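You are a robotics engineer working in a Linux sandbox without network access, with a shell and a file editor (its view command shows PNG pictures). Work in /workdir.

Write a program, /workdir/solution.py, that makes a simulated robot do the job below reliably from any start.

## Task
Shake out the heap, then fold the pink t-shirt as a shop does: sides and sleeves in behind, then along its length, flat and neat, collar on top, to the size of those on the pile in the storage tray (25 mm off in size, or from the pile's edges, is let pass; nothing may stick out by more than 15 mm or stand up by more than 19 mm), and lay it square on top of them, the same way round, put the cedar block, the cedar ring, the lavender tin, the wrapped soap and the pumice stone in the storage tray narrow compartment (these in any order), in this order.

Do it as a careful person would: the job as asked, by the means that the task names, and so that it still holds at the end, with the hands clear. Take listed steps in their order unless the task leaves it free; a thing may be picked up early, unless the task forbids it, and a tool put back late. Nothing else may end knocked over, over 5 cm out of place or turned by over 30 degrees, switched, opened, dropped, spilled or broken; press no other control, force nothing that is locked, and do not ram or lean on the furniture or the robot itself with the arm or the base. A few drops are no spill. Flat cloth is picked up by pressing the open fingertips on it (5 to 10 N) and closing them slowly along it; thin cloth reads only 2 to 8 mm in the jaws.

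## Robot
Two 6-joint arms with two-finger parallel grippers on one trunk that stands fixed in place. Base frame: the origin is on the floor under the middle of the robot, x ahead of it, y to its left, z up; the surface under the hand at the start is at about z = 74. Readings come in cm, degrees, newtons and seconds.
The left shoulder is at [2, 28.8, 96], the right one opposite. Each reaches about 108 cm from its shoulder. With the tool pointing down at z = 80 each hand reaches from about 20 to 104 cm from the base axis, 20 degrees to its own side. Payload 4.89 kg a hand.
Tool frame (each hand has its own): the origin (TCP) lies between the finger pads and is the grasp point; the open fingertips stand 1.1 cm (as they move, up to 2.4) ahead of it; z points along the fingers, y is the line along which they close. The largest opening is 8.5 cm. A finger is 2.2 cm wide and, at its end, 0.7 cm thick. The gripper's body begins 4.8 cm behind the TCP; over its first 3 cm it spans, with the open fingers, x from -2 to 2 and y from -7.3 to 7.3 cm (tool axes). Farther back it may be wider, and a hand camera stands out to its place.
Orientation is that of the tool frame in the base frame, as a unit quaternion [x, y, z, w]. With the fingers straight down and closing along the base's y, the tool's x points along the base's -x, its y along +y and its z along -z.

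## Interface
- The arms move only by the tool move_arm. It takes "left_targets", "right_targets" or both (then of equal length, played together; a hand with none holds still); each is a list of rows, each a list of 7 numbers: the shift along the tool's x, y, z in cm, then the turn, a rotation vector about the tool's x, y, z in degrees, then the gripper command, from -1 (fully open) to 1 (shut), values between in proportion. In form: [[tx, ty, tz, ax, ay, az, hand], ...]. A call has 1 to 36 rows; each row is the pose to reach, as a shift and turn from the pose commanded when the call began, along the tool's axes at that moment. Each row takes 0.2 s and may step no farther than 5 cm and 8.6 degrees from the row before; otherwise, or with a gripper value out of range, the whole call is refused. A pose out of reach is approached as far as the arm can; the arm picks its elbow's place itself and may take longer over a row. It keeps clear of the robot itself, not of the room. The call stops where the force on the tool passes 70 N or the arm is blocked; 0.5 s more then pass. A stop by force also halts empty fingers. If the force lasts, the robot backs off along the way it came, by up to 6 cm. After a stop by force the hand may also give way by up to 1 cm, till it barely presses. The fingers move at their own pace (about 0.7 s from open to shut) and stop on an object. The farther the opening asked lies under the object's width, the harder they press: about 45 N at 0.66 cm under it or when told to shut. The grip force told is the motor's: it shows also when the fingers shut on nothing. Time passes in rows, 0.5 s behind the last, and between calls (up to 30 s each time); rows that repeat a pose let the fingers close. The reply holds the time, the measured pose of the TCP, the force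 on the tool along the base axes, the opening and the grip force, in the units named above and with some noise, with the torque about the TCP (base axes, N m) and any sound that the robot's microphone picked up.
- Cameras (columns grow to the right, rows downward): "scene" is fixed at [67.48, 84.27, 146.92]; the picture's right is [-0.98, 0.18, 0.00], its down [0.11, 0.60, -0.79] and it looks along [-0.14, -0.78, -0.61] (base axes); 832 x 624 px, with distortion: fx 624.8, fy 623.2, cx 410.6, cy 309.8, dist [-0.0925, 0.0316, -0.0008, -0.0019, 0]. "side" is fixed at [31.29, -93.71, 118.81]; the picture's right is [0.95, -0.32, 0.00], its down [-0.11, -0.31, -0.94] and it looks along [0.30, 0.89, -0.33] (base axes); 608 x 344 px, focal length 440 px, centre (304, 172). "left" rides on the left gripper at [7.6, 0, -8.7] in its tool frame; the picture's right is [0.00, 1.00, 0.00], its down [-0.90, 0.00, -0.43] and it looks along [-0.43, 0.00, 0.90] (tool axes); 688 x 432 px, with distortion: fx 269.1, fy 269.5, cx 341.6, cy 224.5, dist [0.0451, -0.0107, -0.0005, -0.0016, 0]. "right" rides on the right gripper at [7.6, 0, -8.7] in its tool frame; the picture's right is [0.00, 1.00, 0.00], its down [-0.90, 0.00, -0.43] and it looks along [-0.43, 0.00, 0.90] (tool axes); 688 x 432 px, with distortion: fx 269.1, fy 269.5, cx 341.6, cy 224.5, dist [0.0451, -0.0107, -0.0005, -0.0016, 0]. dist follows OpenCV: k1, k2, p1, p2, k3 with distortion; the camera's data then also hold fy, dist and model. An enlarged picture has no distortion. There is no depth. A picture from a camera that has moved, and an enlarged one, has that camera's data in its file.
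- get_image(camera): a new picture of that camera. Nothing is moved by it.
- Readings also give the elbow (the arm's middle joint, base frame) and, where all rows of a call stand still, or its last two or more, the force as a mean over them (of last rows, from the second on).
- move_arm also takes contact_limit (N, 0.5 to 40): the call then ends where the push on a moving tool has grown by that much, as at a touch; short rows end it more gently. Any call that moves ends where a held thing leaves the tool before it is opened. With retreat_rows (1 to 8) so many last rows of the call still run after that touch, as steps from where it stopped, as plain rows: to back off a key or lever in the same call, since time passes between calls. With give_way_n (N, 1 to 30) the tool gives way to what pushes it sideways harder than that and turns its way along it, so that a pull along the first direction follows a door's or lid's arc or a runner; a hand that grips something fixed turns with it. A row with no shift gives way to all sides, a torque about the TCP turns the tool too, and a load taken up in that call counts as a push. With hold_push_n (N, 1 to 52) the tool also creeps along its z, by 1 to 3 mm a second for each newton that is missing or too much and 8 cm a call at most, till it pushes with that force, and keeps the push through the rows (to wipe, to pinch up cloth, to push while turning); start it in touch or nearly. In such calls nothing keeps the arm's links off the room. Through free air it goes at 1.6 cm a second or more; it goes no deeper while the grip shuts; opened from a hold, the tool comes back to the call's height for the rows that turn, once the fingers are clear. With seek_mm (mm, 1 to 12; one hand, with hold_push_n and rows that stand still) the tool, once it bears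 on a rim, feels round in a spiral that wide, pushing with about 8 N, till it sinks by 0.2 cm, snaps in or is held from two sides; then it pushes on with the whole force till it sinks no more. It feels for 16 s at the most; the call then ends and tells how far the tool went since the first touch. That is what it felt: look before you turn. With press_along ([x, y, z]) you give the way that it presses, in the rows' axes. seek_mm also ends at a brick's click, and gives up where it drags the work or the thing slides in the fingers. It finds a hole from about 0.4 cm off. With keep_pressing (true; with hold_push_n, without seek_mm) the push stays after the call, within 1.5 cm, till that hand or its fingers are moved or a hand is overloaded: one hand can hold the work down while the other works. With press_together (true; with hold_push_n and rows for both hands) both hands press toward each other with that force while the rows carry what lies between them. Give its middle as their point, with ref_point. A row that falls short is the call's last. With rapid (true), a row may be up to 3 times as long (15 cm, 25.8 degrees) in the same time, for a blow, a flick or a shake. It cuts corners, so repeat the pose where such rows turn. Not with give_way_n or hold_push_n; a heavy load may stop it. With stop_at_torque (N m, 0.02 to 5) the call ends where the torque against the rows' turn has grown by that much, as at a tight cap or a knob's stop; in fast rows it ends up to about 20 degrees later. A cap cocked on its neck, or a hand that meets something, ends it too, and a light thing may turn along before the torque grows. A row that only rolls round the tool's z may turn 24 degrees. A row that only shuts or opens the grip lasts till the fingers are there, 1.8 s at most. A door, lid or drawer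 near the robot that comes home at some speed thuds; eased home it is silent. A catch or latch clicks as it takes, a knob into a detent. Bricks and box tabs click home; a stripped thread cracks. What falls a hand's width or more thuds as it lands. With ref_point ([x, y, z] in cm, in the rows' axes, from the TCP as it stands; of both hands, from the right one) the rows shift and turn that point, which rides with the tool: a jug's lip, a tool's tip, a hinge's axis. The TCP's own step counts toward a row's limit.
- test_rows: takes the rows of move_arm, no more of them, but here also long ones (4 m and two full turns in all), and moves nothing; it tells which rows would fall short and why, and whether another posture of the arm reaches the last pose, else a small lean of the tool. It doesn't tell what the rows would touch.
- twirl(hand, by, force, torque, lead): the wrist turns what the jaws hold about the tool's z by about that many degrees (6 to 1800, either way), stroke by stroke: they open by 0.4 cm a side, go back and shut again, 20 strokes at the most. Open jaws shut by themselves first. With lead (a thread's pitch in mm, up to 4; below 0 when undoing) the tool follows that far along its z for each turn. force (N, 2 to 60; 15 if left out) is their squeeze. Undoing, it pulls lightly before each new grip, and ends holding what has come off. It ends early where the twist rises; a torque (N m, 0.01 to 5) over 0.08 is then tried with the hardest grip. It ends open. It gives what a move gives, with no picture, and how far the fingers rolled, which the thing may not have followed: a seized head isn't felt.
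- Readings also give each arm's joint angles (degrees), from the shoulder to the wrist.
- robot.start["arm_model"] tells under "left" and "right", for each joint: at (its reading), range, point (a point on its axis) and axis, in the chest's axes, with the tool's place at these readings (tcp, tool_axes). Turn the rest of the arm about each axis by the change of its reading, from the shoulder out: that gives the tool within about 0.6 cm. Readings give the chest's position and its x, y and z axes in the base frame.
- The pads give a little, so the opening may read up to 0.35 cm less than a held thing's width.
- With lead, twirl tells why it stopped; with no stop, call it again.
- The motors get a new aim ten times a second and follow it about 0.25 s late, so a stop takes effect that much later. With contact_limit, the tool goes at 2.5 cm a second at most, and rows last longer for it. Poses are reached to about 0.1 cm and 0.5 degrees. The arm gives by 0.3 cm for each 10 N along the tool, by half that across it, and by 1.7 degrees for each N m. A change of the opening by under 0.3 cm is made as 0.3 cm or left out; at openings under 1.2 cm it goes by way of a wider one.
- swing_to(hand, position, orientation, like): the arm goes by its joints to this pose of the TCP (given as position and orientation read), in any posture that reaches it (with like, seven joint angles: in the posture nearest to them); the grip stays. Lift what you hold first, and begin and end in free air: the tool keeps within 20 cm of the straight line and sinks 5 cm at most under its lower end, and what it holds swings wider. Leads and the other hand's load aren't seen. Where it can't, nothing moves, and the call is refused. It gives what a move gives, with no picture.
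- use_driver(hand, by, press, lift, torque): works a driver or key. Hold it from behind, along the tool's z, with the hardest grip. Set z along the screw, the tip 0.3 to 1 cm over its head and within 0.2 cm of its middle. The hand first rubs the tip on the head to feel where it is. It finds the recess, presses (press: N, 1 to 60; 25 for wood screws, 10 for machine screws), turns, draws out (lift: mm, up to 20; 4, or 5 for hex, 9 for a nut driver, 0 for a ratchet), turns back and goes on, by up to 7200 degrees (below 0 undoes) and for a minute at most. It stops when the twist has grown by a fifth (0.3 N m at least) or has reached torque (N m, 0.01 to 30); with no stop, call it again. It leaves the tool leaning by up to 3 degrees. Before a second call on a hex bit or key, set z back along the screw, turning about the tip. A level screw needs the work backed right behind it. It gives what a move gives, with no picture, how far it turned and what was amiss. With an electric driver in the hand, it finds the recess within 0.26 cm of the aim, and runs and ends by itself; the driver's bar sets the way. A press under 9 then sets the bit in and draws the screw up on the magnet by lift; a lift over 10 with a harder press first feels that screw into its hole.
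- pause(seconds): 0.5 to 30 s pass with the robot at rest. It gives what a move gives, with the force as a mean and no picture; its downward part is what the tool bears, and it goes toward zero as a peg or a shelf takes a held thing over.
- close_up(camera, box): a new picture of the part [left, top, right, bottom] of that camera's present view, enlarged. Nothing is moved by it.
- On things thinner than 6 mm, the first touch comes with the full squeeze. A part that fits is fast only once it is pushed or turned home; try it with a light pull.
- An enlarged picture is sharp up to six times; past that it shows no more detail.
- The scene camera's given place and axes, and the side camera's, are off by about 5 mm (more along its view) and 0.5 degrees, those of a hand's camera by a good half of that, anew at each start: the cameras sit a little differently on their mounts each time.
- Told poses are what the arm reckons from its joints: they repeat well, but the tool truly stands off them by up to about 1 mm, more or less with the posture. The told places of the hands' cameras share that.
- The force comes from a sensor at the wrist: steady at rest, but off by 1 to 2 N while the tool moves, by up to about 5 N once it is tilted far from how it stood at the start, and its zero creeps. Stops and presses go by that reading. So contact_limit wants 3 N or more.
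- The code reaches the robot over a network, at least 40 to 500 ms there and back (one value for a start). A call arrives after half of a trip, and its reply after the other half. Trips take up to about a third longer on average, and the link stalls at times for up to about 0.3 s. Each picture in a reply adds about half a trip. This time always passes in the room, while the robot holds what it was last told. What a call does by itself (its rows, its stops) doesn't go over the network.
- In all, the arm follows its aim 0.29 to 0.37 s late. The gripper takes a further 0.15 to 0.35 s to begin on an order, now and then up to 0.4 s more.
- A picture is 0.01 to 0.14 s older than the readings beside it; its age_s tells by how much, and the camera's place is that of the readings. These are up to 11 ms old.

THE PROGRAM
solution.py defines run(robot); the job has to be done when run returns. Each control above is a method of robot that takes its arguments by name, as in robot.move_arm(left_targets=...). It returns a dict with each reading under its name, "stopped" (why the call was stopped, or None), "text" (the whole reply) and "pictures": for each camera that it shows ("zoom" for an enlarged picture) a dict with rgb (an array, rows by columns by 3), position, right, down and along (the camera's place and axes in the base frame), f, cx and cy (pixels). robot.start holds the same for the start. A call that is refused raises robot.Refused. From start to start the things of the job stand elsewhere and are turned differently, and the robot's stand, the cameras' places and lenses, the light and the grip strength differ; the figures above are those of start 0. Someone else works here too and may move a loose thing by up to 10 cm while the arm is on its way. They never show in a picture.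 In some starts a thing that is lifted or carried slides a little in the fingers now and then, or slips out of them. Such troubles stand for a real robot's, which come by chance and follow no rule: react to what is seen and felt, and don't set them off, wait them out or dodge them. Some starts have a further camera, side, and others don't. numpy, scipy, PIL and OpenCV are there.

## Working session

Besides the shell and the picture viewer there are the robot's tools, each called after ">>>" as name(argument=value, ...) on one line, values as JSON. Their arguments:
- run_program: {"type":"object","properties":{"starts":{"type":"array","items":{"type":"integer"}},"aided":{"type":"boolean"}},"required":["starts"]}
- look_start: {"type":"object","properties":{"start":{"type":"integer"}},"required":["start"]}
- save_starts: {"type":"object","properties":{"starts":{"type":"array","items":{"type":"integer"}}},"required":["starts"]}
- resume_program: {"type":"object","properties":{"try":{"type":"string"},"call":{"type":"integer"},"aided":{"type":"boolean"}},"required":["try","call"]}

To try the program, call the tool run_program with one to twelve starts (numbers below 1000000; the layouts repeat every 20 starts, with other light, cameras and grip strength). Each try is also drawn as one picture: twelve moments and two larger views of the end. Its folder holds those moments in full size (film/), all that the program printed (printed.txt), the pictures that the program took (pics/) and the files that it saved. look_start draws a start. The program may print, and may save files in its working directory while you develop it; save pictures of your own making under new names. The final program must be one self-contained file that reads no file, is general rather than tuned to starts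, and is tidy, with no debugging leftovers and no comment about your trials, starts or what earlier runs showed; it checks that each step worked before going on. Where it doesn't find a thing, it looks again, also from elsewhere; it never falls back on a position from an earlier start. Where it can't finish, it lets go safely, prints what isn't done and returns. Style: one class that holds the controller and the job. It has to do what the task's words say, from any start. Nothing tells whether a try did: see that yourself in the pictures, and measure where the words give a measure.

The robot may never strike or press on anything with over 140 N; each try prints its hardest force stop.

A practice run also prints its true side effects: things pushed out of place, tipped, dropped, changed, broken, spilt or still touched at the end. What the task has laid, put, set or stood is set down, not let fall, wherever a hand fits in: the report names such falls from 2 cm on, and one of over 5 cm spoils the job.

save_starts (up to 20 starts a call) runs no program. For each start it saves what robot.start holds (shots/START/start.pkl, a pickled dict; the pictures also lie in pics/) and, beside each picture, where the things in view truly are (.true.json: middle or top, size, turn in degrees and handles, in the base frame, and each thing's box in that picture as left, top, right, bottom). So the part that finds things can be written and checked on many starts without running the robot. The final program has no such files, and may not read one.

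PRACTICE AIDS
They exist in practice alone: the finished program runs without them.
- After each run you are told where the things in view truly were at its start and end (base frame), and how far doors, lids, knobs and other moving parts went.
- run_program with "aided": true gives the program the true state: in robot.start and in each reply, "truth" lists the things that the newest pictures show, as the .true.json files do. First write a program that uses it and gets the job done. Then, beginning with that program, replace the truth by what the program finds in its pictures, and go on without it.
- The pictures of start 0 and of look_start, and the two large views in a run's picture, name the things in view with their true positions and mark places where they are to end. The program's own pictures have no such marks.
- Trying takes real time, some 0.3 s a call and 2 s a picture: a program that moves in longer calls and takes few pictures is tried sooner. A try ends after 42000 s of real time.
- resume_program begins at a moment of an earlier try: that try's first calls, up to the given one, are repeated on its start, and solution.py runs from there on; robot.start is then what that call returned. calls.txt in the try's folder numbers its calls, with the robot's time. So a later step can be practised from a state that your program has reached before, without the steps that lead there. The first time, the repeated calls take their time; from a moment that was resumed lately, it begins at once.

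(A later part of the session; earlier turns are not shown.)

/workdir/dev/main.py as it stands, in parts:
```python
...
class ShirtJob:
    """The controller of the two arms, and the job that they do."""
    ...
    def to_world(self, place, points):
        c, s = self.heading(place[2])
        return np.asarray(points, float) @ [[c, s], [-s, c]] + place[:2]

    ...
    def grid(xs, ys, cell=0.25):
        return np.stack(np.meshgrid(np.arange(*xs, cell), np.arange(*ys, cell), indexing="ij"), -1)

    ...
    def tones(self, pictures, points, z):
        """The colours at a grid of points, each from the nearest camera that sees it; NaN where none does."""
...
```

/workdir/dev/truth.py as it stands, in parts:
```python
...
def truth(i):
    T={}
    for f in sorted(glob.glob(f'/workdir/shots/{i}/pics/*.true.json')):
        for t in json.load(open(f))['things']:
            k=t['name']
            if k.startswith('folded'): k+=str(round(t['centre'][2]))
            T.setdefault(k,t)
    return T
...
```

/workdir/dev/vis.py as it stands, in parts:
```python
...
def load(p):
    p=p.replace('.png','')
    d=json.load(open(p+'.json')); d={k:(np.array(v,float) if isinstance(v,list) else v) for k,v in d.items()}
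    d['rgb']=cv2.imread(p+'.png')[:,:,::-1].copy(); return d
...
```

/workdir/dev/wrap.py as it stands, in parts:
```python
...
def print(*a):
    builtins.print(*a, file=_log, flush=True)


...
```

```bash
cd /workdir; cat dev/cases.py; cat dev/vis.py; cat dev/show.py; ls shots | tr '\n' ' '; ls runs | tr '\n' ' '; ls runs/017_start90/pics | head -30; cat runs/017_start90/log.txt | head -50 | cut -c1-200
```

```text
"""all view_cloth pairs of given runs as (name, job, pictures, truth)"""
import sys,re,glob,pickle; sys.path.insert(0,'/workdir/dev')
from views import *
import main
def job(d):
    J=main.ShirtJob.__new__(main.ShirtJob); J.holding=set(); J.tub=None
    for l in open(d+'/log.txt'):
        m=re.match(r'([\d.]+) ([\d.]+) ([\d.]+) \[(.*?)\] \[(.*?)\] \[(.*?)\]',l)
        if m:
            J.near,J.far,J.left_edge=map(float,m.groups()[:3]); J.pile,J.pile_size,J.tray=(np.array(g.split(),float) for g in m.groups()[3:])
            J.tub=np.array([J.far-12.1,J.middle-14,180.]); return J
def cases(dirs):
    for d in dirs:
        J=job(d) or job('runs/009_'+d.split('_')[-1]); P=photos(d)
        for k in range(len(P)-1):
            if P[k][0]=='view_cloth' and 'left' in P[k][1] and P[k+1][0]=='view_cloth':
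                pics={h:dict(J.develop({a:b for a,b in load(P[k+i][1]).items() if not isinstance(b,str)}),shut=False) for i,h in enumerate(('left','right'))}
                yield d.split('/')[-1].replace('_start','s')[1:]+P[k][3],J,pics,P[k+1][2]
def shirt_view(J,pic,place,l=(44,72),w=(-30,30),res=.15):
    G=J.grid(l,w,res)[::-1,::-1]; u,v,_=J.project(pic,J.to_world(place,G),74.4)
    return cv2.remap(pic['rgb'],u,v,cv2.INTER_LINEAR)
import json, numpy as np, cv2
def load(p):
    p=p.replace('.png','')
    d=json.load(open(p+'.json')); d={k:(np.array(v,float) if isinstance(v,list) else v) for k,v in d.items()}
    d['rgb']=cv2.imread(p+'.png')[:,:,::-1].copy(); return d
def project(c,P):
    D=np.asarray(P,float)-c['position']; z=D@c['along']; zz=np.where(z>1e-3,z,1e-3); x=D@c['right']/zz; y=D@c['down']/zz
    ok=(z>1)&(x*x+y*y<2.6)
    if 'dist' in c and c['dist'] is not None:
        k1,k2,p1,p2,k3=c['dist']; r=x*x+y*y; s=1+r*(k1+r*(k2+r*k3))
        x,y=x*s+2*p1*x*y+p2*(r+2*x*x),y*s+p1*(r+2*y*y)+2*p2*x*y
    u=c['cx']+c['f']*x; v=c['cy']+c.get('fy',c['f'])*y
    return np.where(ok,u,-1e4),np.where(ok,v,-1e4)
def ortho(c,z=74,x=(10,115),y=(-105,75),res=.2):
    xs=np.arange(x[1],x[0],-res); ys=np.arange(y[1],y[0],-res)
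    X,Y=np.meshgrid(xs,ys,indexing='ij'); u,v=project(c,np.stack([X,Y,np.full_like(X,z)],-1))
    return cv2.remap(c['rgb'],u.astype('f4'),v.astype('f4'),cv2.INTER_LINEAR)
def grid(im,x=(10,115),y=(-105,75),res=.2,step=10):
    im=im.copy()
    for a in range(int(np.ceil(x[0]/step))*step,int(x[1]),step):
        r=int((x[1]-a)/res); cv2.putText(im,str(a),(0,r),0,.4,(255,255,0),1)
        for b in range(int(np.ceil(y[0]/step))*step,int(y[1]),step):
            cv2.drawMarker(im,(int((y[1]-b)/res),r),(0,255,255),0,5)
    for b in range(int(np.ceil(y[0]/step))*step,int(y[1]),step): cv2.putText(im,str(b),(int((y[1]-b)/res)-8,10),0,.4,(255,255,0),1)
    return im
def save(p,im): cv2.imwrite(p,np.ascontiguousarray(im[:,:,::-1]))
def tile(ims,cols,w=None):
    if w: ims=[cv2.resize(i,(w,int(i.shape[0]*w/i.shape[1])),interpolation=cv2.INTER_AREA) for i in ims]
    H=max(i.shape[0] for i in ims); W=max(i.shape[1] for i in ims); rows=-(-len(ims)//cols)
    o=np.zeros((rows*H,cols*W,3),'u1')
    for k,i in enumerate(ims): o[k//cols*H:k//cols*H+i.shape[0],k%cols*W:k%cols*W+i.shape[1]]=i
    return o
def label(im,t):
    im=np.ascontiguousarray(im).copy(); cv2.putText(im,str(t),(5,25),0,.8,(0,0,0),4); cv2.putText(im,str(t),(5,25),0,.8,(0,255,0),2); return im
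"""python3 dev/show.py COLS WIDTH pic[:l,t,r,b] ... -> dev/o.png"""
import sys
from PIL import Image, ImageDraw
c,w=int(sys.argv[1]),int(sys.argv[2]); ims=[]
for a in sys.argv[3:]:
    p,*b=a.split(':'); i=Image.open(p).convert('RGB')
    if b: i=i.crop(tuple(map(int,b[0].split(','))))
    i=i.resize((w,round(i.size[1]*w/i.size[0])),Image.LANCZOS); ImageDraw.Draw(i).text((3,3),p.split('/')[-3][4:]+' '+p.split('/')[-1][:-4],fill=(0,255,0)); ims.append(i)
h=max(i.size[1] for i in ims); o=Image.new('RGB',(c*w,h*((len(ims)+c-1)//c)))
for k,i in enumerate(ims): o.paste(i,(k%c*w,k//c*h))
o.save('/workdir/dev/o.png')
0 1 10 11 12 13 14 15 16 17 18 19 2 3 4 5 6 7 8 9 002_start0 003_start11 003_start13 003_start14 003_start15 003_start17 003_start18 003_start19 003_start2 003_start3 003_start4 003_start6 003_start7 004_start0 004_start10 004_start15 004_start3 004_start7 004_start8 005_start0 005_start1 005_start12 005_start19 005_start2 005_start5 006_start16 006_start27 006_start33 006_start4 006_start48 006_start9 007_start0 007_start1 007_start16 007_start19 007_start2 007_start9 008_start0 008_start1 008_start15 008_start2 008_start7 008_start9 009_start0 009_start1 009_start15 009_start2 009_start7 009_start9 010_start7 011_start7 012_start7 013_start7 014_start21 014_start22 014_start29 014_start35 014_start36 014_start39 015_start41 015_start42 015_start49 015_start55 015_start56 015_start59 016_start61 016_start63 016_start68 016_start74 016_start75 016_start79 017_start80 017_start82 017_start85 017_start87 017_start90 017_start96 000_left.json
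000_left.png
000_right.json
000_right.png
000_scene.json
000_scene.png
000_side.json
000_side.png
002_left.json
002_left.png
003_right.json
003_right.png
006_left.json
006_left.png
007_right.json
007_right.png
009_right.json
009_right.png
012_left.json
012_left.png
014_left.json
014_left.png
016_left.json
016_left.png
019_left.json
019_left.png
021_left.json
021_left.png
023_left.json
023_left.png
> survey () 
   6s c2.6 #1 n8   | l [54.9 52.0 130.0 -89.8 0.2 0.0] e0.1 F[-0.4 0.1 -0.1] w8.51 g0 | r [55.0 -41.9 129.9 90.0 -0.1 -0.2] e0.1 F[0.3 -0.3 0.2] w8.51 g0 
        T ([58.7 4.0 74.3] [48.3 1.4 74.2] [57.4 15.7 75.2] [56.2 -2.7 74.1] [38.4 6.4 74.4]) {'centre': [49.3, 3.2, 78.4], 'top_z': 88.4, 'lies_open': 0.12}
   photo #2 left
   photo #3 right
   15s c5.2 #4 n4   | l [54.9 32.0 130.0 -90.3 0.0 0.0] e0.1 F[0.0 0.6 0.6] w8.51 g0 | r [55.1 -56.1 130.0 89.8 -0.2 0.3] e0.1 F[-0.1 -0.5 0.7] w8.51 g0 
   photo #5 left
   photo #6 right
> find_pile () 
   23s c7.9 #7 n4   | r [47.3 -37.6 117.6 90.2 0.2 -9.7] e0.1 F[-0.4 0.1 0.3] w8.51 g0 
   photo #8 right
> measure_fold ([47.4 -45.2 1.1] <(24054, 2)>) 
< measure_fold ([47.3 -45.2 1.9] [36.1 27.6]) 
< find_pile <(24054, 2)> 
> find_tub () 
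   30s c10.8 #9 n7   | l [69.1 36.9 112.2 0.5 -5.2 -0.0] e0.1 F[-0.4 -0.3 0.2] w8.51 g0 
   photo #10 left
> read_tub (pic) 
< read_tub False [73.2 33.8 71.7]
   37s c13.0 #11 n3   | l [73.8 33.8 120.2 -0.2 -5.0 0.0] e0.1 F[-0.8 0.2 -0.2] w8.51 g0 
   photo #12 left
> read_tub (pic) 
< read_tub False [74.7 41.5 173.1]
   43s c15.3 #13 n4   | l [75.3 41.5 106.2 -0.2 -5.2 0.0] e0.0 F[0.3 -0.4 -0.1] w8.51 g0 
   photo #14 left
> read_tub (pic) 
< read_tub True [73.2 34.0 72.1]
> move_tub ([90.9 4.0 180.0]) 
> find_tub () 
   50s c17.5 #15 n3   | l [73.8 34.0 112.1 0.3 -4.6 0.1] e0.1 F[0.0 0.3 -0.6] w8.51 g0 
   photo #16 left
> read_tub (pic) 
< read_tub False [64.5 36.9 71.1]
   55s c19.5 #17 n3   | l [65.1 36.9 120.3 -0.2 -5.2 -0.1] e0.1 F[0.2 0.0 -0.2] w8.51 g0 
   photo #18 left
> read_tub (pic) 
< read_tub False [75.4 40.8 -14.6]
   62s c21.9 #19 n4   | l [76.0 40.9 106.1 -0.2 -5.3 -0.1] e0.1 F[0.1 0.2 -0.4] w8.51 g0 
   photo #20 left
> read_tub (pic) 
< read_tub True [73.1 34.1 72.0]
   69s c24.4 #21 n5   | l [76.8 45.0 84.1 -17.9 0.4 0.2] e0.2 F[-0.1 0.2 0.4] w4.99 g0 
   77s c27.8 #22 n2 {contact_limit:12}  | l [76.6 44.9 78.0 -17.9 -0.2 0.0] e0.0 F[0.1 0.6 0.6] w4.99 g0 
   81s c29.7 #23 n1   | l [76.6 44.9 78.0 -17.9 -0.2 0.1] e0.0 F[0.2 1.3 0.4] w0.29 g24 
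   96s c34.7 #24 n20   | l [71.8 34.6 80.4 83.8 0.2 -0.2] e0.1 F[0.5 0.6 -2.3] w0.29 g24 
   109s c39.5 #25 n19   | l [79.6 4.0 78.1 90.3 0.2 -0.1] e0.2 F[0.0 -0.1 -1.7] w0.29 g24 
   118s c42.3 #26 n6   | l [79.7 4.1 92.1 90.3 -0.1 0.2] e0.1 F[-0.2 0.1 -0.2] w4.99 g0 
> find_tub () 
   124s c44.7 #27 n7   | l [74.8 4.6 112.9 -0.1 0.8 -1.9] e0.1 F[0.1 0.2 0.2] w8.51 g0 
   photo #28 left
```

```bash
cd /workdir; cat dev/ed.py; cat dev/truth.py; nproc; free -g
```

```text
def edit(path):
    class E:
        def __init__(e): e.s=open(path).read()
        def between(e,a,b,new):
            i=e.s.index(a); j=e.s.index(b,i); e.s=e.s[:i]+new+e.s[j:]
        def rep(e,a,b):
            assert e.s.count(a)==1,(e.s.count(a),a); e.s=e.s.replace(a,b)
        def save(e): open(path,'w').write(e.s)
    return E()
import json,glob,pickle
def truth(i):
    T={}
    for f in sorted(glob.glob(f'/workdir/shots/{i}/pics/*.true.json')):
        for t in json.load(open(f))['things']:
            k=t['name']
            if k.startswith('folded'): k+=str(round(t['centre'][2]))
            T.setdefault(k,t)
    return T
if __name__=='__main__':
  for i in range(20):
    T=truth(i)
    d=pickle.load(open(f'/workdir/shots/{i}/start.pkl','rb'))
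    print('==',i,d['left_position'],d['right_position'],d['chest position'],list(d['pictures']), d['pictures']['scene']['position'])
    s=[]
    for k,t in T.items():
        if k in('cedar block','cedar ring','lavender tin','wrapped soap','pumice stone'): continue
        s.append(f"{k[:22]} {t.get('centre',t.get('top'))} {t.get('size','')} {t.get('yaw','')}")
    print('   '+' | '.join(s))
2
               total        used        free      shared  buff/cache   available
Mem:               3           0           3           0           0           3
Swap:              0           0           0
```

```bash
cd /workdir; cat > dev/t18.py <<'E'
import sys,glob,re; sys.path.insert(0,'/workdir/dev')
from vis import *
import main
from truth import truth
J=main.ShirtJob.__new__(main.ShirtJob); J.holding=set()
for d in sorted(glob.glob('runs/01[4-7]_*'))+sorted(glob.glob('runs/00[5-6]_*')):
    s=int(d.split('start')[1]); T=truth(s%20)
    tub=[t for k,t in T.items() if 'tub' in k][0]; tray=[t for k,t in T.items() if k.startswith('storage tray') and 'comp' not in k]
    out=[]
    for hand in ('left','right'):
        fs=sorted(glob.glob(d+f'/pics/*_{hand}.png'))
        if len(fs)<3: continue
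        p=load(fs[1]); p={a:b for a,b in p.items() if not isinstance(b,str)}
        r,g,b=cv2.split(np.log(cv2.GaussianBlur(p['rgb'].astype('f4'),(0,0),.8)+3)); red,blue=r-g,b-g
        wood=(blue<-.2)&(red>.08)&(red<.42)
        o=f'{hand[0]} wood {np.median(red[wood]):.2f} {np.median(blue[wood]):.2f} {np.median(g[wood]):.2f} f{wood.mean():.2f}'
        p['tones']=cv2.merge([red,blue,g])
        if hand=='left':
            G=J.to_world(np.array([*tub['centre'][:2],tub['yaw']]),J.grid((-9,9),(-9,9)))
            t=J.tones([p],G,75.); t=t[np.isfinite(t[...,0])]
            if len(t): o+=' tub '+' '.join(f'{x:.2f}' for x in np.median(t,0))+f' p5b {np.percentile(t[:,1],5):.2f}'
        else:
            pile=[t for k,t in T.items() if k.startswith('folded')][0]
            G=J.to_world(np.array([*pile['centre'][:2],0]),J.grid((-9,9),(-9,9)))
            t=J.tones([p],G,78.); t=t[np.isfinite(t[...,0])]
            if len(t): o+=' pile '+' '.join(f'{x:.2f}' for x in np.median(t,0))
            G=J.to_world(np.array([*pile['centre'][:2],0]),J.grid((-12,12),(19,23)))
            t=J.tones([p],G,75.); t=t[np.isfinite(t[...,0])]
            if len(t): o+=' tray '+' '.join(f'{x:.2f}' for x in np.median(t,0))
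        out.append(o)
    print(d[5:].ljust(12),' | '.join(out))
E
python3 dev/t18.py; python3 dev/show.py 3 500 runs/017_start90/pics/{002_left,012_left,016_left,031_left,009_right,000_scene}.png 2>&1 | tail -1; ls runs/017_start90/pics/*.png
```

```text
014_start21  l wood 0.36 -0.41 4.64 f0.18 tub 0.07 -0.08 5.25 p5b -0.10 | r wood 0.35 -0.42 4.83 f0.15 pile 0.59 0.04 4.63 tray 0.16 -0.14 5.17
FileNotFoundError: [Errno 2] No such file or directory: 'runs/017_start90/pics/031_left.png'
runs/017_start90/pics/000_left.png
runs/017_start90/pics/000_right.png
runs/017_start90/pics/000_scene.png
runs/017_start90/pics/000_side.png
runs/017_start90/pics/002_left.png
runs/017_start90/pics/003_right.png
runs/017_start90/pics/006_left.png
runs/017_start90/pics/007_right.png
runs/017_start90/pics/009_right.png
runs/017_start90/pics/012_left.png
runs/017_start90/pics/014_left.png
runs/017_start90/pics/016_left.png
runs/017_start90/pics/019_left.png
runs/017_start90/pics/021_left.png
runs/017_start90/pics/023_left.png
runs/017_start90/pics/035_left.png
runs/017_start90/pics/037_left.png
runs/017_start90/pics/039_left.png
runs/017_start90/pics/043_left.png
runs/017_start90/pics/044_right.png
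runs/017_start90/pics/048_left.png
runs/017_start90/pics/050_left.png
runs/017_start90/pics/053_left.pngTraceback (most recent call last):
  File "/workdir/dev/t18.py", line 8, in <module>
    tub=[t for k,t in T.items() if 'tub' in k][0]; tray=[t for k,t in T.items() if k.startswith('storage tray') and 'comp' not in k]
        ~~~~~~~~~~~~~~~~~~~~~~~~~~~~~~~~~~~~~~^^^
IndexError: list index out of range
```

```bash
cd /workdir; sed -i "s/tub=\[t for k,t in T.items() if 'tub' in k\]\[0\];/tub=([t for k,t in T.items() if 'tub' in k]+[None])[0];/; s/        if hand=='left':/        if hand=='left' and tub:/; s/        else:$/        elif hand=='right':/" dev/t18.py; python3 dev/t18.py;  python3 dev/show.py 3 500 runs/017_start90/pics/{002_left,012_left,016_left,035_left,009_right,000_scene}.png
```

```text
014_start21  l wood 0.36 -0.41 4.64 f0.18 tub 0.07 -0.08 5.25 p5b -0.10 | r wood 0.35 -0.42 4.83 f0.15 pile 0.59 0.04 4.63 tray 0.16 -0.14 5.17
014_start22  l wood 0.26 -0.35 5.28 f0.15 | r wood 0.24 -0.35 5.03 f0.28 pile 0.36 0.12 5.00 tray 0.03 -0.05 5.35
014_start29  l wood 0.27 -0.40 4.77 f0.19 | r wood 0.26 -0.39 4.81 f0.29 pile 0.47 0.13 4.68 tray 0.05 -0.07 5.23
014_start35  l wood 0.24 -0.30 5.02 f0.22 tub 0.02 -0.01 5.45 p5b -0.02 | r wood 0.27 -0.29 4.91 f0.27 pile 0.42 0.15 4.92 tray 0.05 -0.01 5.37
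014_start36  l wood 0.27 -0.43 4.97 f0.24 tub 0.05 -0.08 5.38 p5b -0.11 | r wood 0.23 -0.39 4.82 f0.29 pile 0.45 0.11 4.66 tray 0.02 -0.08 5.25
014_start39  l wood 0.25 -0.38 5.13 f0.14 tub 0.02 -0.04 5.50 p5b -0.06 | r wood 0.27 -0.40 4.94 f0.27 pile 0.38 0.07 4.94 tray 0.06 -0.08 5.30
015_start41  l wood 0.24 -0.25 5.14 f0.18 tub 0.00 0.00 5.55 p5b -0.00 | r wood 0.31 -0.30 4.71 f0.28 pile 0.51 0.19 4.61 tray 0.08 -0.02 5.18
015_start42  l wood 0.27 -0.40 5.05 f0.16 | r wood 0.22 -0.35 4.75 f0.28 pile 0.34 0.13 4.83 tray 0.01 -0.05 5.13
015_start49  l wood 0.28 -0.36 4.85 f0.19 | r wood 0.35 -0.35 4.47 f0.28 pile 0.56 0.15 4.42 tray 0.11 -0.06 5.03
015_start55  l wood 0.23 -0.32 4.93 f0.21 tub -0.01 -0.03 5.45 p5b -0.05 | r wood 0.20 -0.32 4.96 f0.28 pile 0.40 0.16 4.81 tray 0.00 -0.04 5.36
015_start56  l wood 0.27 -0.33 4.84 f0.23 tub 0.05 -0.03 5.20 p5b -0.05 | r wood 0.30 -0.35 4.88 f0.27 pile 0.49 0.13 4.85 tray 0.08 -0.07 5.34
015_start59  l wood 0.32 -0.41 4.81 f0.14 tub 0.07 -0.08 5.29 p5b -0.10 | r wood 0.30 -0.36 4.97 f0.27 pile 0.42 0.13 5.04 tray 0.08 -0.06 5.41
016_start61  l wood 0.25 -0.35 5.09 f0.19 tub 0.02 -0.04 5.49 p5b -0.06 | r wood 0.13 -0.26 5.01 f0.17 pile 0.25 0.16 5.06 tray -0.10 0.03 5.51
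016_start63  l wood 0.35 -0.42 4.58 f0.19 tub 0.09 -0.09 5.14 p5b -0.11 | r wood 0.30 -0.36 4.82 f0.27 pile 0.50 0.14 4.76 tray 0.07 -0.07 5.32
016_start68  l wood 0.26 -0.33 4.90 f0.14 tub 0.05 -0.04 5.26 p5b -0.06 | r wood 0.32 -0.41 4.87 f0.27 pile 0.46 0.08 4.87 tray 0.12 -0.11 5.23
016_start74  l wood 0.31 -0.43 4.95 f0.23 tub 0.05 -0.09 5.46 p5b -0.12 | r wood 0.27 -0.41 4.90 f0.29 pile 0.48 0.06 4.77 tray 0.06 -0.10 5.31
016_start75  l wood 0.30 -0.35 4.86 f0.21 tub 0.06 -0.05 5.34 p5b -0.08 | r wood 0.31 -0.35 4.69 f0.27 pile 0.53 0.15 4.60 tray 0.09 -0.05 5.12
016_start79  l wood 0.21 -0.28 5.12 f0.13 tub 0.02 -0.01 5.43 p5b -0.02 | r wood 0.20 -0.26 5.15 f0.23 pile 0.29 0.15 5.22 tray -0.01 0.00 5.53
017_start80  l wood 0.36 -0.41 4.30 f0.17 tub 0.08 -0.08 4.95 p5b -0.09 | r wood 0.28 -0.39 4.51 f0.28 pile 0.50 0.15 4.49 tray 0.04 -0.07 5.05
017_start82  l wood 0.18 -0.24 5.21 f0.14 | r wood 0.24 -0.28 5.15 f0.28 pile 0.37 0.12 5.17 tray 0.01 -0.04 5.54
017_start85  l wood 0.34 -0.39 4.75 f0.16 tub 0.06 -0.06 5.28 p5b -0.08 | r wood 0.36 -0.41 4.75 f0.24 pile 0.55 0.09 4.64 tray 0.14 -0.11 5.11
017_start87  l wood 0.20 -0.24 5.07 f0.11 tub -0.01 0.01 5.45 p5b 0.01 | r wood 0.20 -0.26 5.22 f0.25 pile 0.35 0.16 5.18 tray 0.00 0.00 5.55
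017_start90  l wood 0.39 -0.48 4.71 f0.15 tub 0.12 -0.15 5.19 p5b -0.18 | r wood 0.37 -0.44 4.48 f0.27 pile 0.61 0.10 4.39 tray 0.13 -0.13 4.98
017_start96  l wood 0.23 -0.36 5.10 f0.23 tub 0.00 -0.04 5.50 p5b -0.05 | r wood 0.29 -0.40 4.86 f0.29 pile 0.49 0.08 4.76 tray 0.07 -0.09 5.29
005_start0   l wood 0.23 -0.34 4.95 f0.28 tub -0.01 -0.02 5.46 p5b -0.03 | r wood 0.33 -0.39 4.72 f0.28 pile 0.54 0.11 4.63 tray 0.10 -0.09 5.24
005_start1   l wood 0.23 -0.32 5.07 f0.27 tub 0.03 -0.03 5.51 p5b -0.04 | r wood 0.23 -0.29 4.86 f0.26 pile 0.42 0.18 4.84 tray 0.02 -0.02 5.37
005_start12  l wood 0.28 -0.37 4.80 f0.26 tub 0.04 -0.05 5.32 p5b -0.06 | r wood 0.33 -0.35 4.88 f0.28 pile 0.50 0.13 4.88 tray 0.10 -0.07 5.38
005_start19  l wood 0.24 -0.31 4.97 f0.22 tub 0.03 -0.02 5.42 p5b -0.03 | r wood 0.26 -0.35 4.80 f0.27 pile 0.43 0.16 4.79 tray 0.05 -0.06 5.24
005_start2   
005_start5   l wood 0.26 -0.35 4.46 f0.29 tub 0.01 -0.04 5.12 p5b -0.05 | r wood 0.22 -0.32 4.47 f0.27 pile 0.45 0.21 4.40 tray -0.00 -0.02 4.98
006_start16  l wood 0.29 -0.41 4.88 f0.30 tub 0.08 -0.08 5.29 p5b -0.11 | r wood 0.19 -0.35 4.80 f0.26 pile 0.40 0.15 4.67 tray -0.03 -0.04 5.27
006_start27  l wood 0.25 -0.30 4.71 f0.23 tub 0.02 -0.01 5.21 p5b -0.03 | r wood 0.26 -0.35 4.93 f0.26 pile 0.37 0.09 5.07 tray 0.06 -0.06 5.33
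006_start33  l wood 0.22 -0.30 5.21 f0.26 tub 0.00 -0.00 5.55 p5b -0.03 | r wood 0.29 -0.36 4.81 f0.29 pile 0.45 0.14 4.82 tray 0.08 -0.06 5.23
006_start4   l wood 0.21 -0.28 5.10 f0.25 tub 0.01 -0.01 5.46 p5b -0.02 | r wood 0.26 -0.32 4.94 f0.27 pile 0.43 0.18 4.89 tray 0.05 -0.04 5.34
006_start48  
006_start9   
```

View /workdir/dev/o.png

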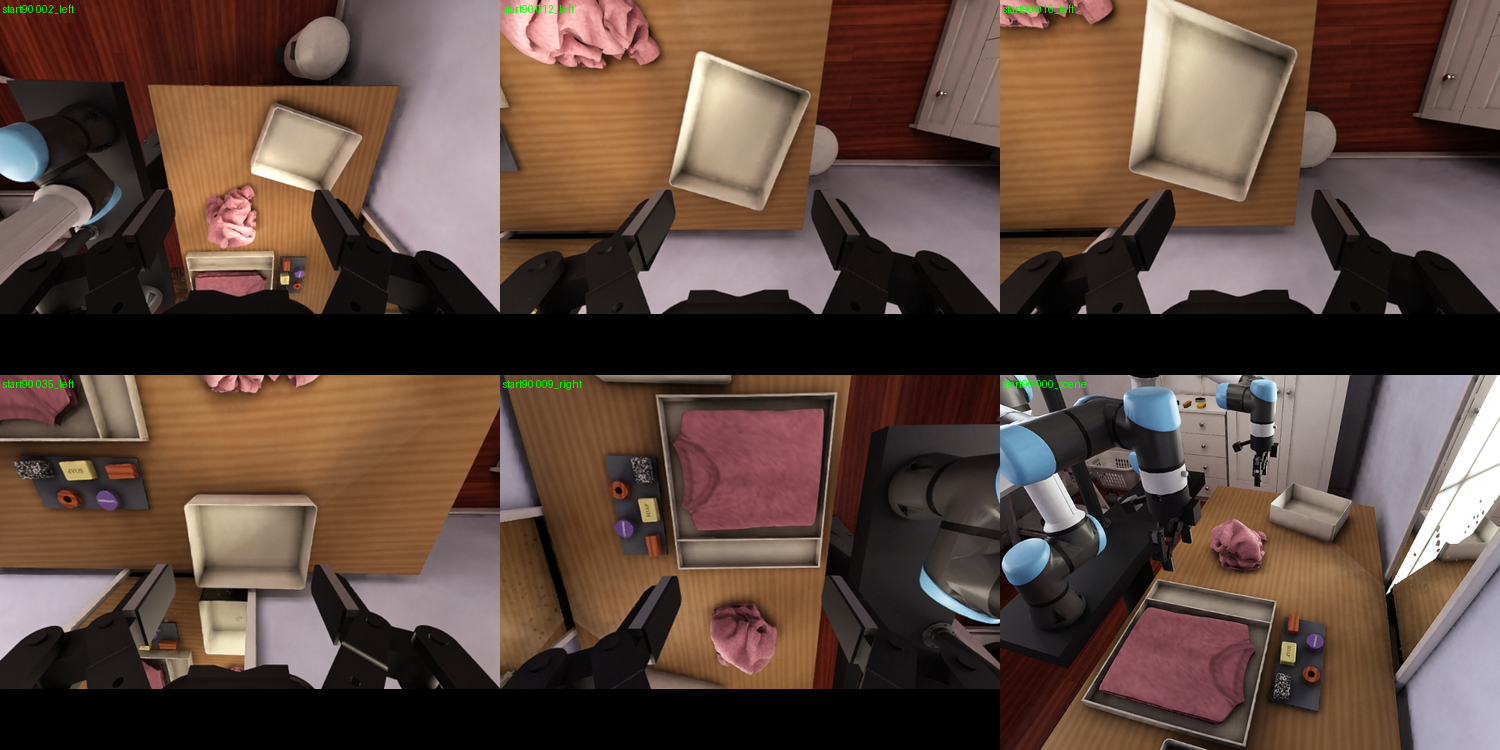

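```bash
cd /workdir; grep -l "spot_thing" dev/t*.py dev/r*.py dev/s*.py; grep -l "read_tub" dev/t*.py; grep -l "read_survey" dev/t*.py; cat dev/views.py; for f in $(grep -l "spot_thing\|read_tub\|read_survey" dev/t*.py); do echo "--- $f"; cat $f | cut -c1-220; done | head -120
```

```text
dev/t10.py
dev/t8.py
dev/t9.py
dev/th2.py
dev/r7.py
"""python3 dev/views.py RUNDIR [out] : all view_cloth pairs as orthos with truth marks."""
import sys,re,glob; sys.path.insert(0,'/workdir/dev')
from vis import *
def photos(d):
    L=open(d+'/log.txt').read().split('\n')
    P=[p for p in sorted(glob.glob(d+'/pics/*.png')) if '/000_' not in p and ('left' in p or 'right' in p)]
    n=-1; ctx=''; T=None; out=[]
    for l in L:
        if l.startswith('        T'):
            T=np.array([[float(v) for v in g.split()] for g in re.findall(r'\[([-\d. ]+)\]',l)[:5]])
        if l.startswith('> '): ctx=l.split()[1]
        if l.startswith('   photo'):
            n+=1
            if n<len(P): out.append((ctx,P[n],T,l.split()[1]))
    return out
def pair(a,b,x,y,res,z=74.4):
    A,B=load(a),load(b); ia,ib=ortho(A,z,x,y,res),ortho(B,z,x,y,res)
    mid=(A['position'][1]+B['position'][1])/2
    c=int((y[1]-mid)/res); im=ib.copy(); im[:,:c]=ia[:,:c]; return im
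def marks(im,T,x,y,res):
    if T is not None:
        for p,n in zip(T,'HHSSN'):
            q=(int((y[1]-p[1])/res),int((x[1]-p[0])/res)); cv2.circle(im,q,3,(0,0,255),-1); cv2.putText(im,n,(q[0]+3,q[1]),0,.5,(0,0,255),2)
    return im
def views(d,res=.22):
    P=photos(d); ims=[]
    for k in range(len(P)-1):
        if P[k][0]=='view_cloth' and 'left' in P[k][1] and P[k+1][0]=='view_cloth':
            m=(load(P[k][1])['position']+load(P[k+1][1])['position'])/2
            x=(m[0]-36,m[0]+42); y=(m[1]-46,m[1]+46)
            ims.append(label(marks(grid(pair(P[k][1],P[k+1][1],x,y,res),x,y,res),P[k+1][2],x,y,res),'    '+d.split('/')[-1][4:]+P[k][3]))
    return ims
if __name__=='__main__':
    ims=[]
    for a in sys.argv[1:]:
        d,*sel=a.split(':'); v=views(d)
        ims+= [v[int(i)] for i in sel[0].split(',')] if sel else v
    save('/workdir/dev/o.png',tile(ims,min(4,len(ims))))
--- dev/t10.py
from cases import *
from main import *
from truth import truth
J=job('runs/015_start42'); J.near=0; J.far=200
def pic(p): return dict(J.develop({a:b for a,b in load(p).items() if not isinstance(b,str)}),shut=False)
ims=[]
for d in sorted(glob.glob('runs/00[56]_*')):
    T=truth(int(d.split('start')[1])%20); p=sorted(glob.glob(d+'/pics/*_right.png'))[-1]; P=pic(p)
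    tip=P['position'][:2]+[0,7.6]
    out=[]
    for n in THINGS:
        c=np.array(T[n]['centre'][:2])
        if np.linalg.norm(c-tip)<9:
            s,pl,f=J.spot_thing(n,P,c,8); out.append(f"{n[-5:]} d{np.linalg.norm(c-tip):.0f} {s:.2f} {(pl[:2]-c).round(1)} {f}")
    print(p[5:],P['position'].round(0),*out,sep=' | '); ims.append(cv2.resize(P['rgb'],None,fx=.5,fy=.5))
save('dev/o.png',tile(ims,4))
--- dev/t8.py
from cases import *
from main import *
import time
J=job('runs/015_start42')
def pic(p): return dict(J.develop({a:b for a,b in load(p).items() if not isinstance(b,str)}),shut=False)
for n in (225,234,258,269,289,294,306):
    P=pic(f'runs/015_start42/pics/{n}_right.png'); t=time.time()
    r={name:J.spot_thing(name,P,P['position'][:2],23) for name in THINGS}
    print(n,P['position'].round(0),'%.1fs'%(time.time()-t),*[f"{k[:7]}{k[-2:]} {v[0]:.2f} {v[1].round(1)} {v[2]} {'IN' if J.stowed(k,v[1]) else ''} |" for k,v in r.items()])
    pl={k:v[1] for k,v in r.items() if v[0]>LIKE}
    if n in(225,258,289):
        for k in pl:
            o={a:b for a,b in pl.items() if a!=k}; g,room=J.free_slot(k,o)
            print('    ',k,g.round(1),round(room,1),np.round(J.choose_grip(k,pl[k],o,room,0),1))
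--- dev/t9.py
from cases import *
from main import *
J=job('runs/015_start42'); J.near=0; J.far=200
def pic(p): return dict(J.develop({a:b for a,b in load(p).items() if not isinstance(b,str)}),shut=False)
ims=[]
for d in sorted(glob.glob('runs/00[5678]_*')+glob.glob('runs/015_start42')):
    T={t['name']:t for t in json.load(open(glob.glob('shots/%d/pics/000_scene.true.json'%(int(d.split('start')[1])%20))[0]))} if 0 else None
    from truth import truth
    T=truth(int(d.split('start')[1])%20); c=np.array(T['lavender tin']['centre'][:2]); done=0
    for p in sorted(glob.glob(d+'/pics/*_right.png')):
        if '/000' in p: continue
        j=json.load(open(p[:-4]+'.json')); pos=np.array(j['position'])
        if np.linalg.norm(pos[:2]-c)>14 or pos[2]>116 or pos[2]<105: continue
        P=pic(p); r={n:J.spot_thing(n,P,pos[:2],23) for n in THINGS}
        tin=r['lavender tin'][1]; G=J.grid(tin[0]+np.array([-4,4]),tin[1]+np.array([-4,4]),.05); t=J.tones([P],G,77.2); m=np.linalg.norm(G-tin[:2],axis=-1)<2
        print(p[5:],round(pos[2]),[round(float(v[0]),2) for v in r.values()],'err',(tin[:2]-c).round(1),'red',np.percentile(t[m][:,0],[10,50,90]).round(2),'blue',np.percentile(t[m][:,1],[10,50,90]).round(2))
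        u,v,_=J.project(P,G,77.2); ims.append(cv2.remap(P['rgb'],u,v,1)); break
save('dev/o.png',tile(ims,10))
--- dev/th2.py
from th import *
import collections
good=collections.defaultdict(list); bad=collections.defaultdict(list)
from multiprocessing import Pool
D=[x for x in dataset() if x[3]!='old' and json.load(open(x[2][:-4]+'.json'))['position'][2]>105]
def f(k):
    d,J,p,ctx,T=D[k]; P=pic(J,p); pos=P['position']; out=[]
    for n in THINGS:
        s,pl,ft=J.spot_thing(n,P,pos[:2]-[0,3],23)
        c=T.get(n,(None,))[0]
        out.append((n,p,s,pl,c,bool(J.within(J.compartment,(42,10),pl[:2])), c is not None and np.abs(c[:2]-pos[:2]+[0,3]).max()<19))
    return out
with Pool(4) as pool: R=sum(pool.map(f,range(len(D))),[])
for n in THINGS:
    r=[x for x in R if x[0]==n]
    hit=[x for x in r if x[4] is not None and np.linalg.norm(x[3][:2]-x[4][:2])<1.5]
    for ins in (0,1):
        v=sorted((round(float(x[2]),2),x[1][6:-10].replace('_start','s').replace('/pics/','#')) for x in hit if x[5]==ins and x[6]); print(n,'in' if ins else 'out',len(v),v[:4])
    v=sorted(((round(float(x[2]),2),x[1][6:-10].replace('_start','s').replace('/pics/','#'),x[3][:2].round().tolist(),x[4] is None) for x in r if not any(x is h for h in hit)),reverse=True); print("   false",v[:7])
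```

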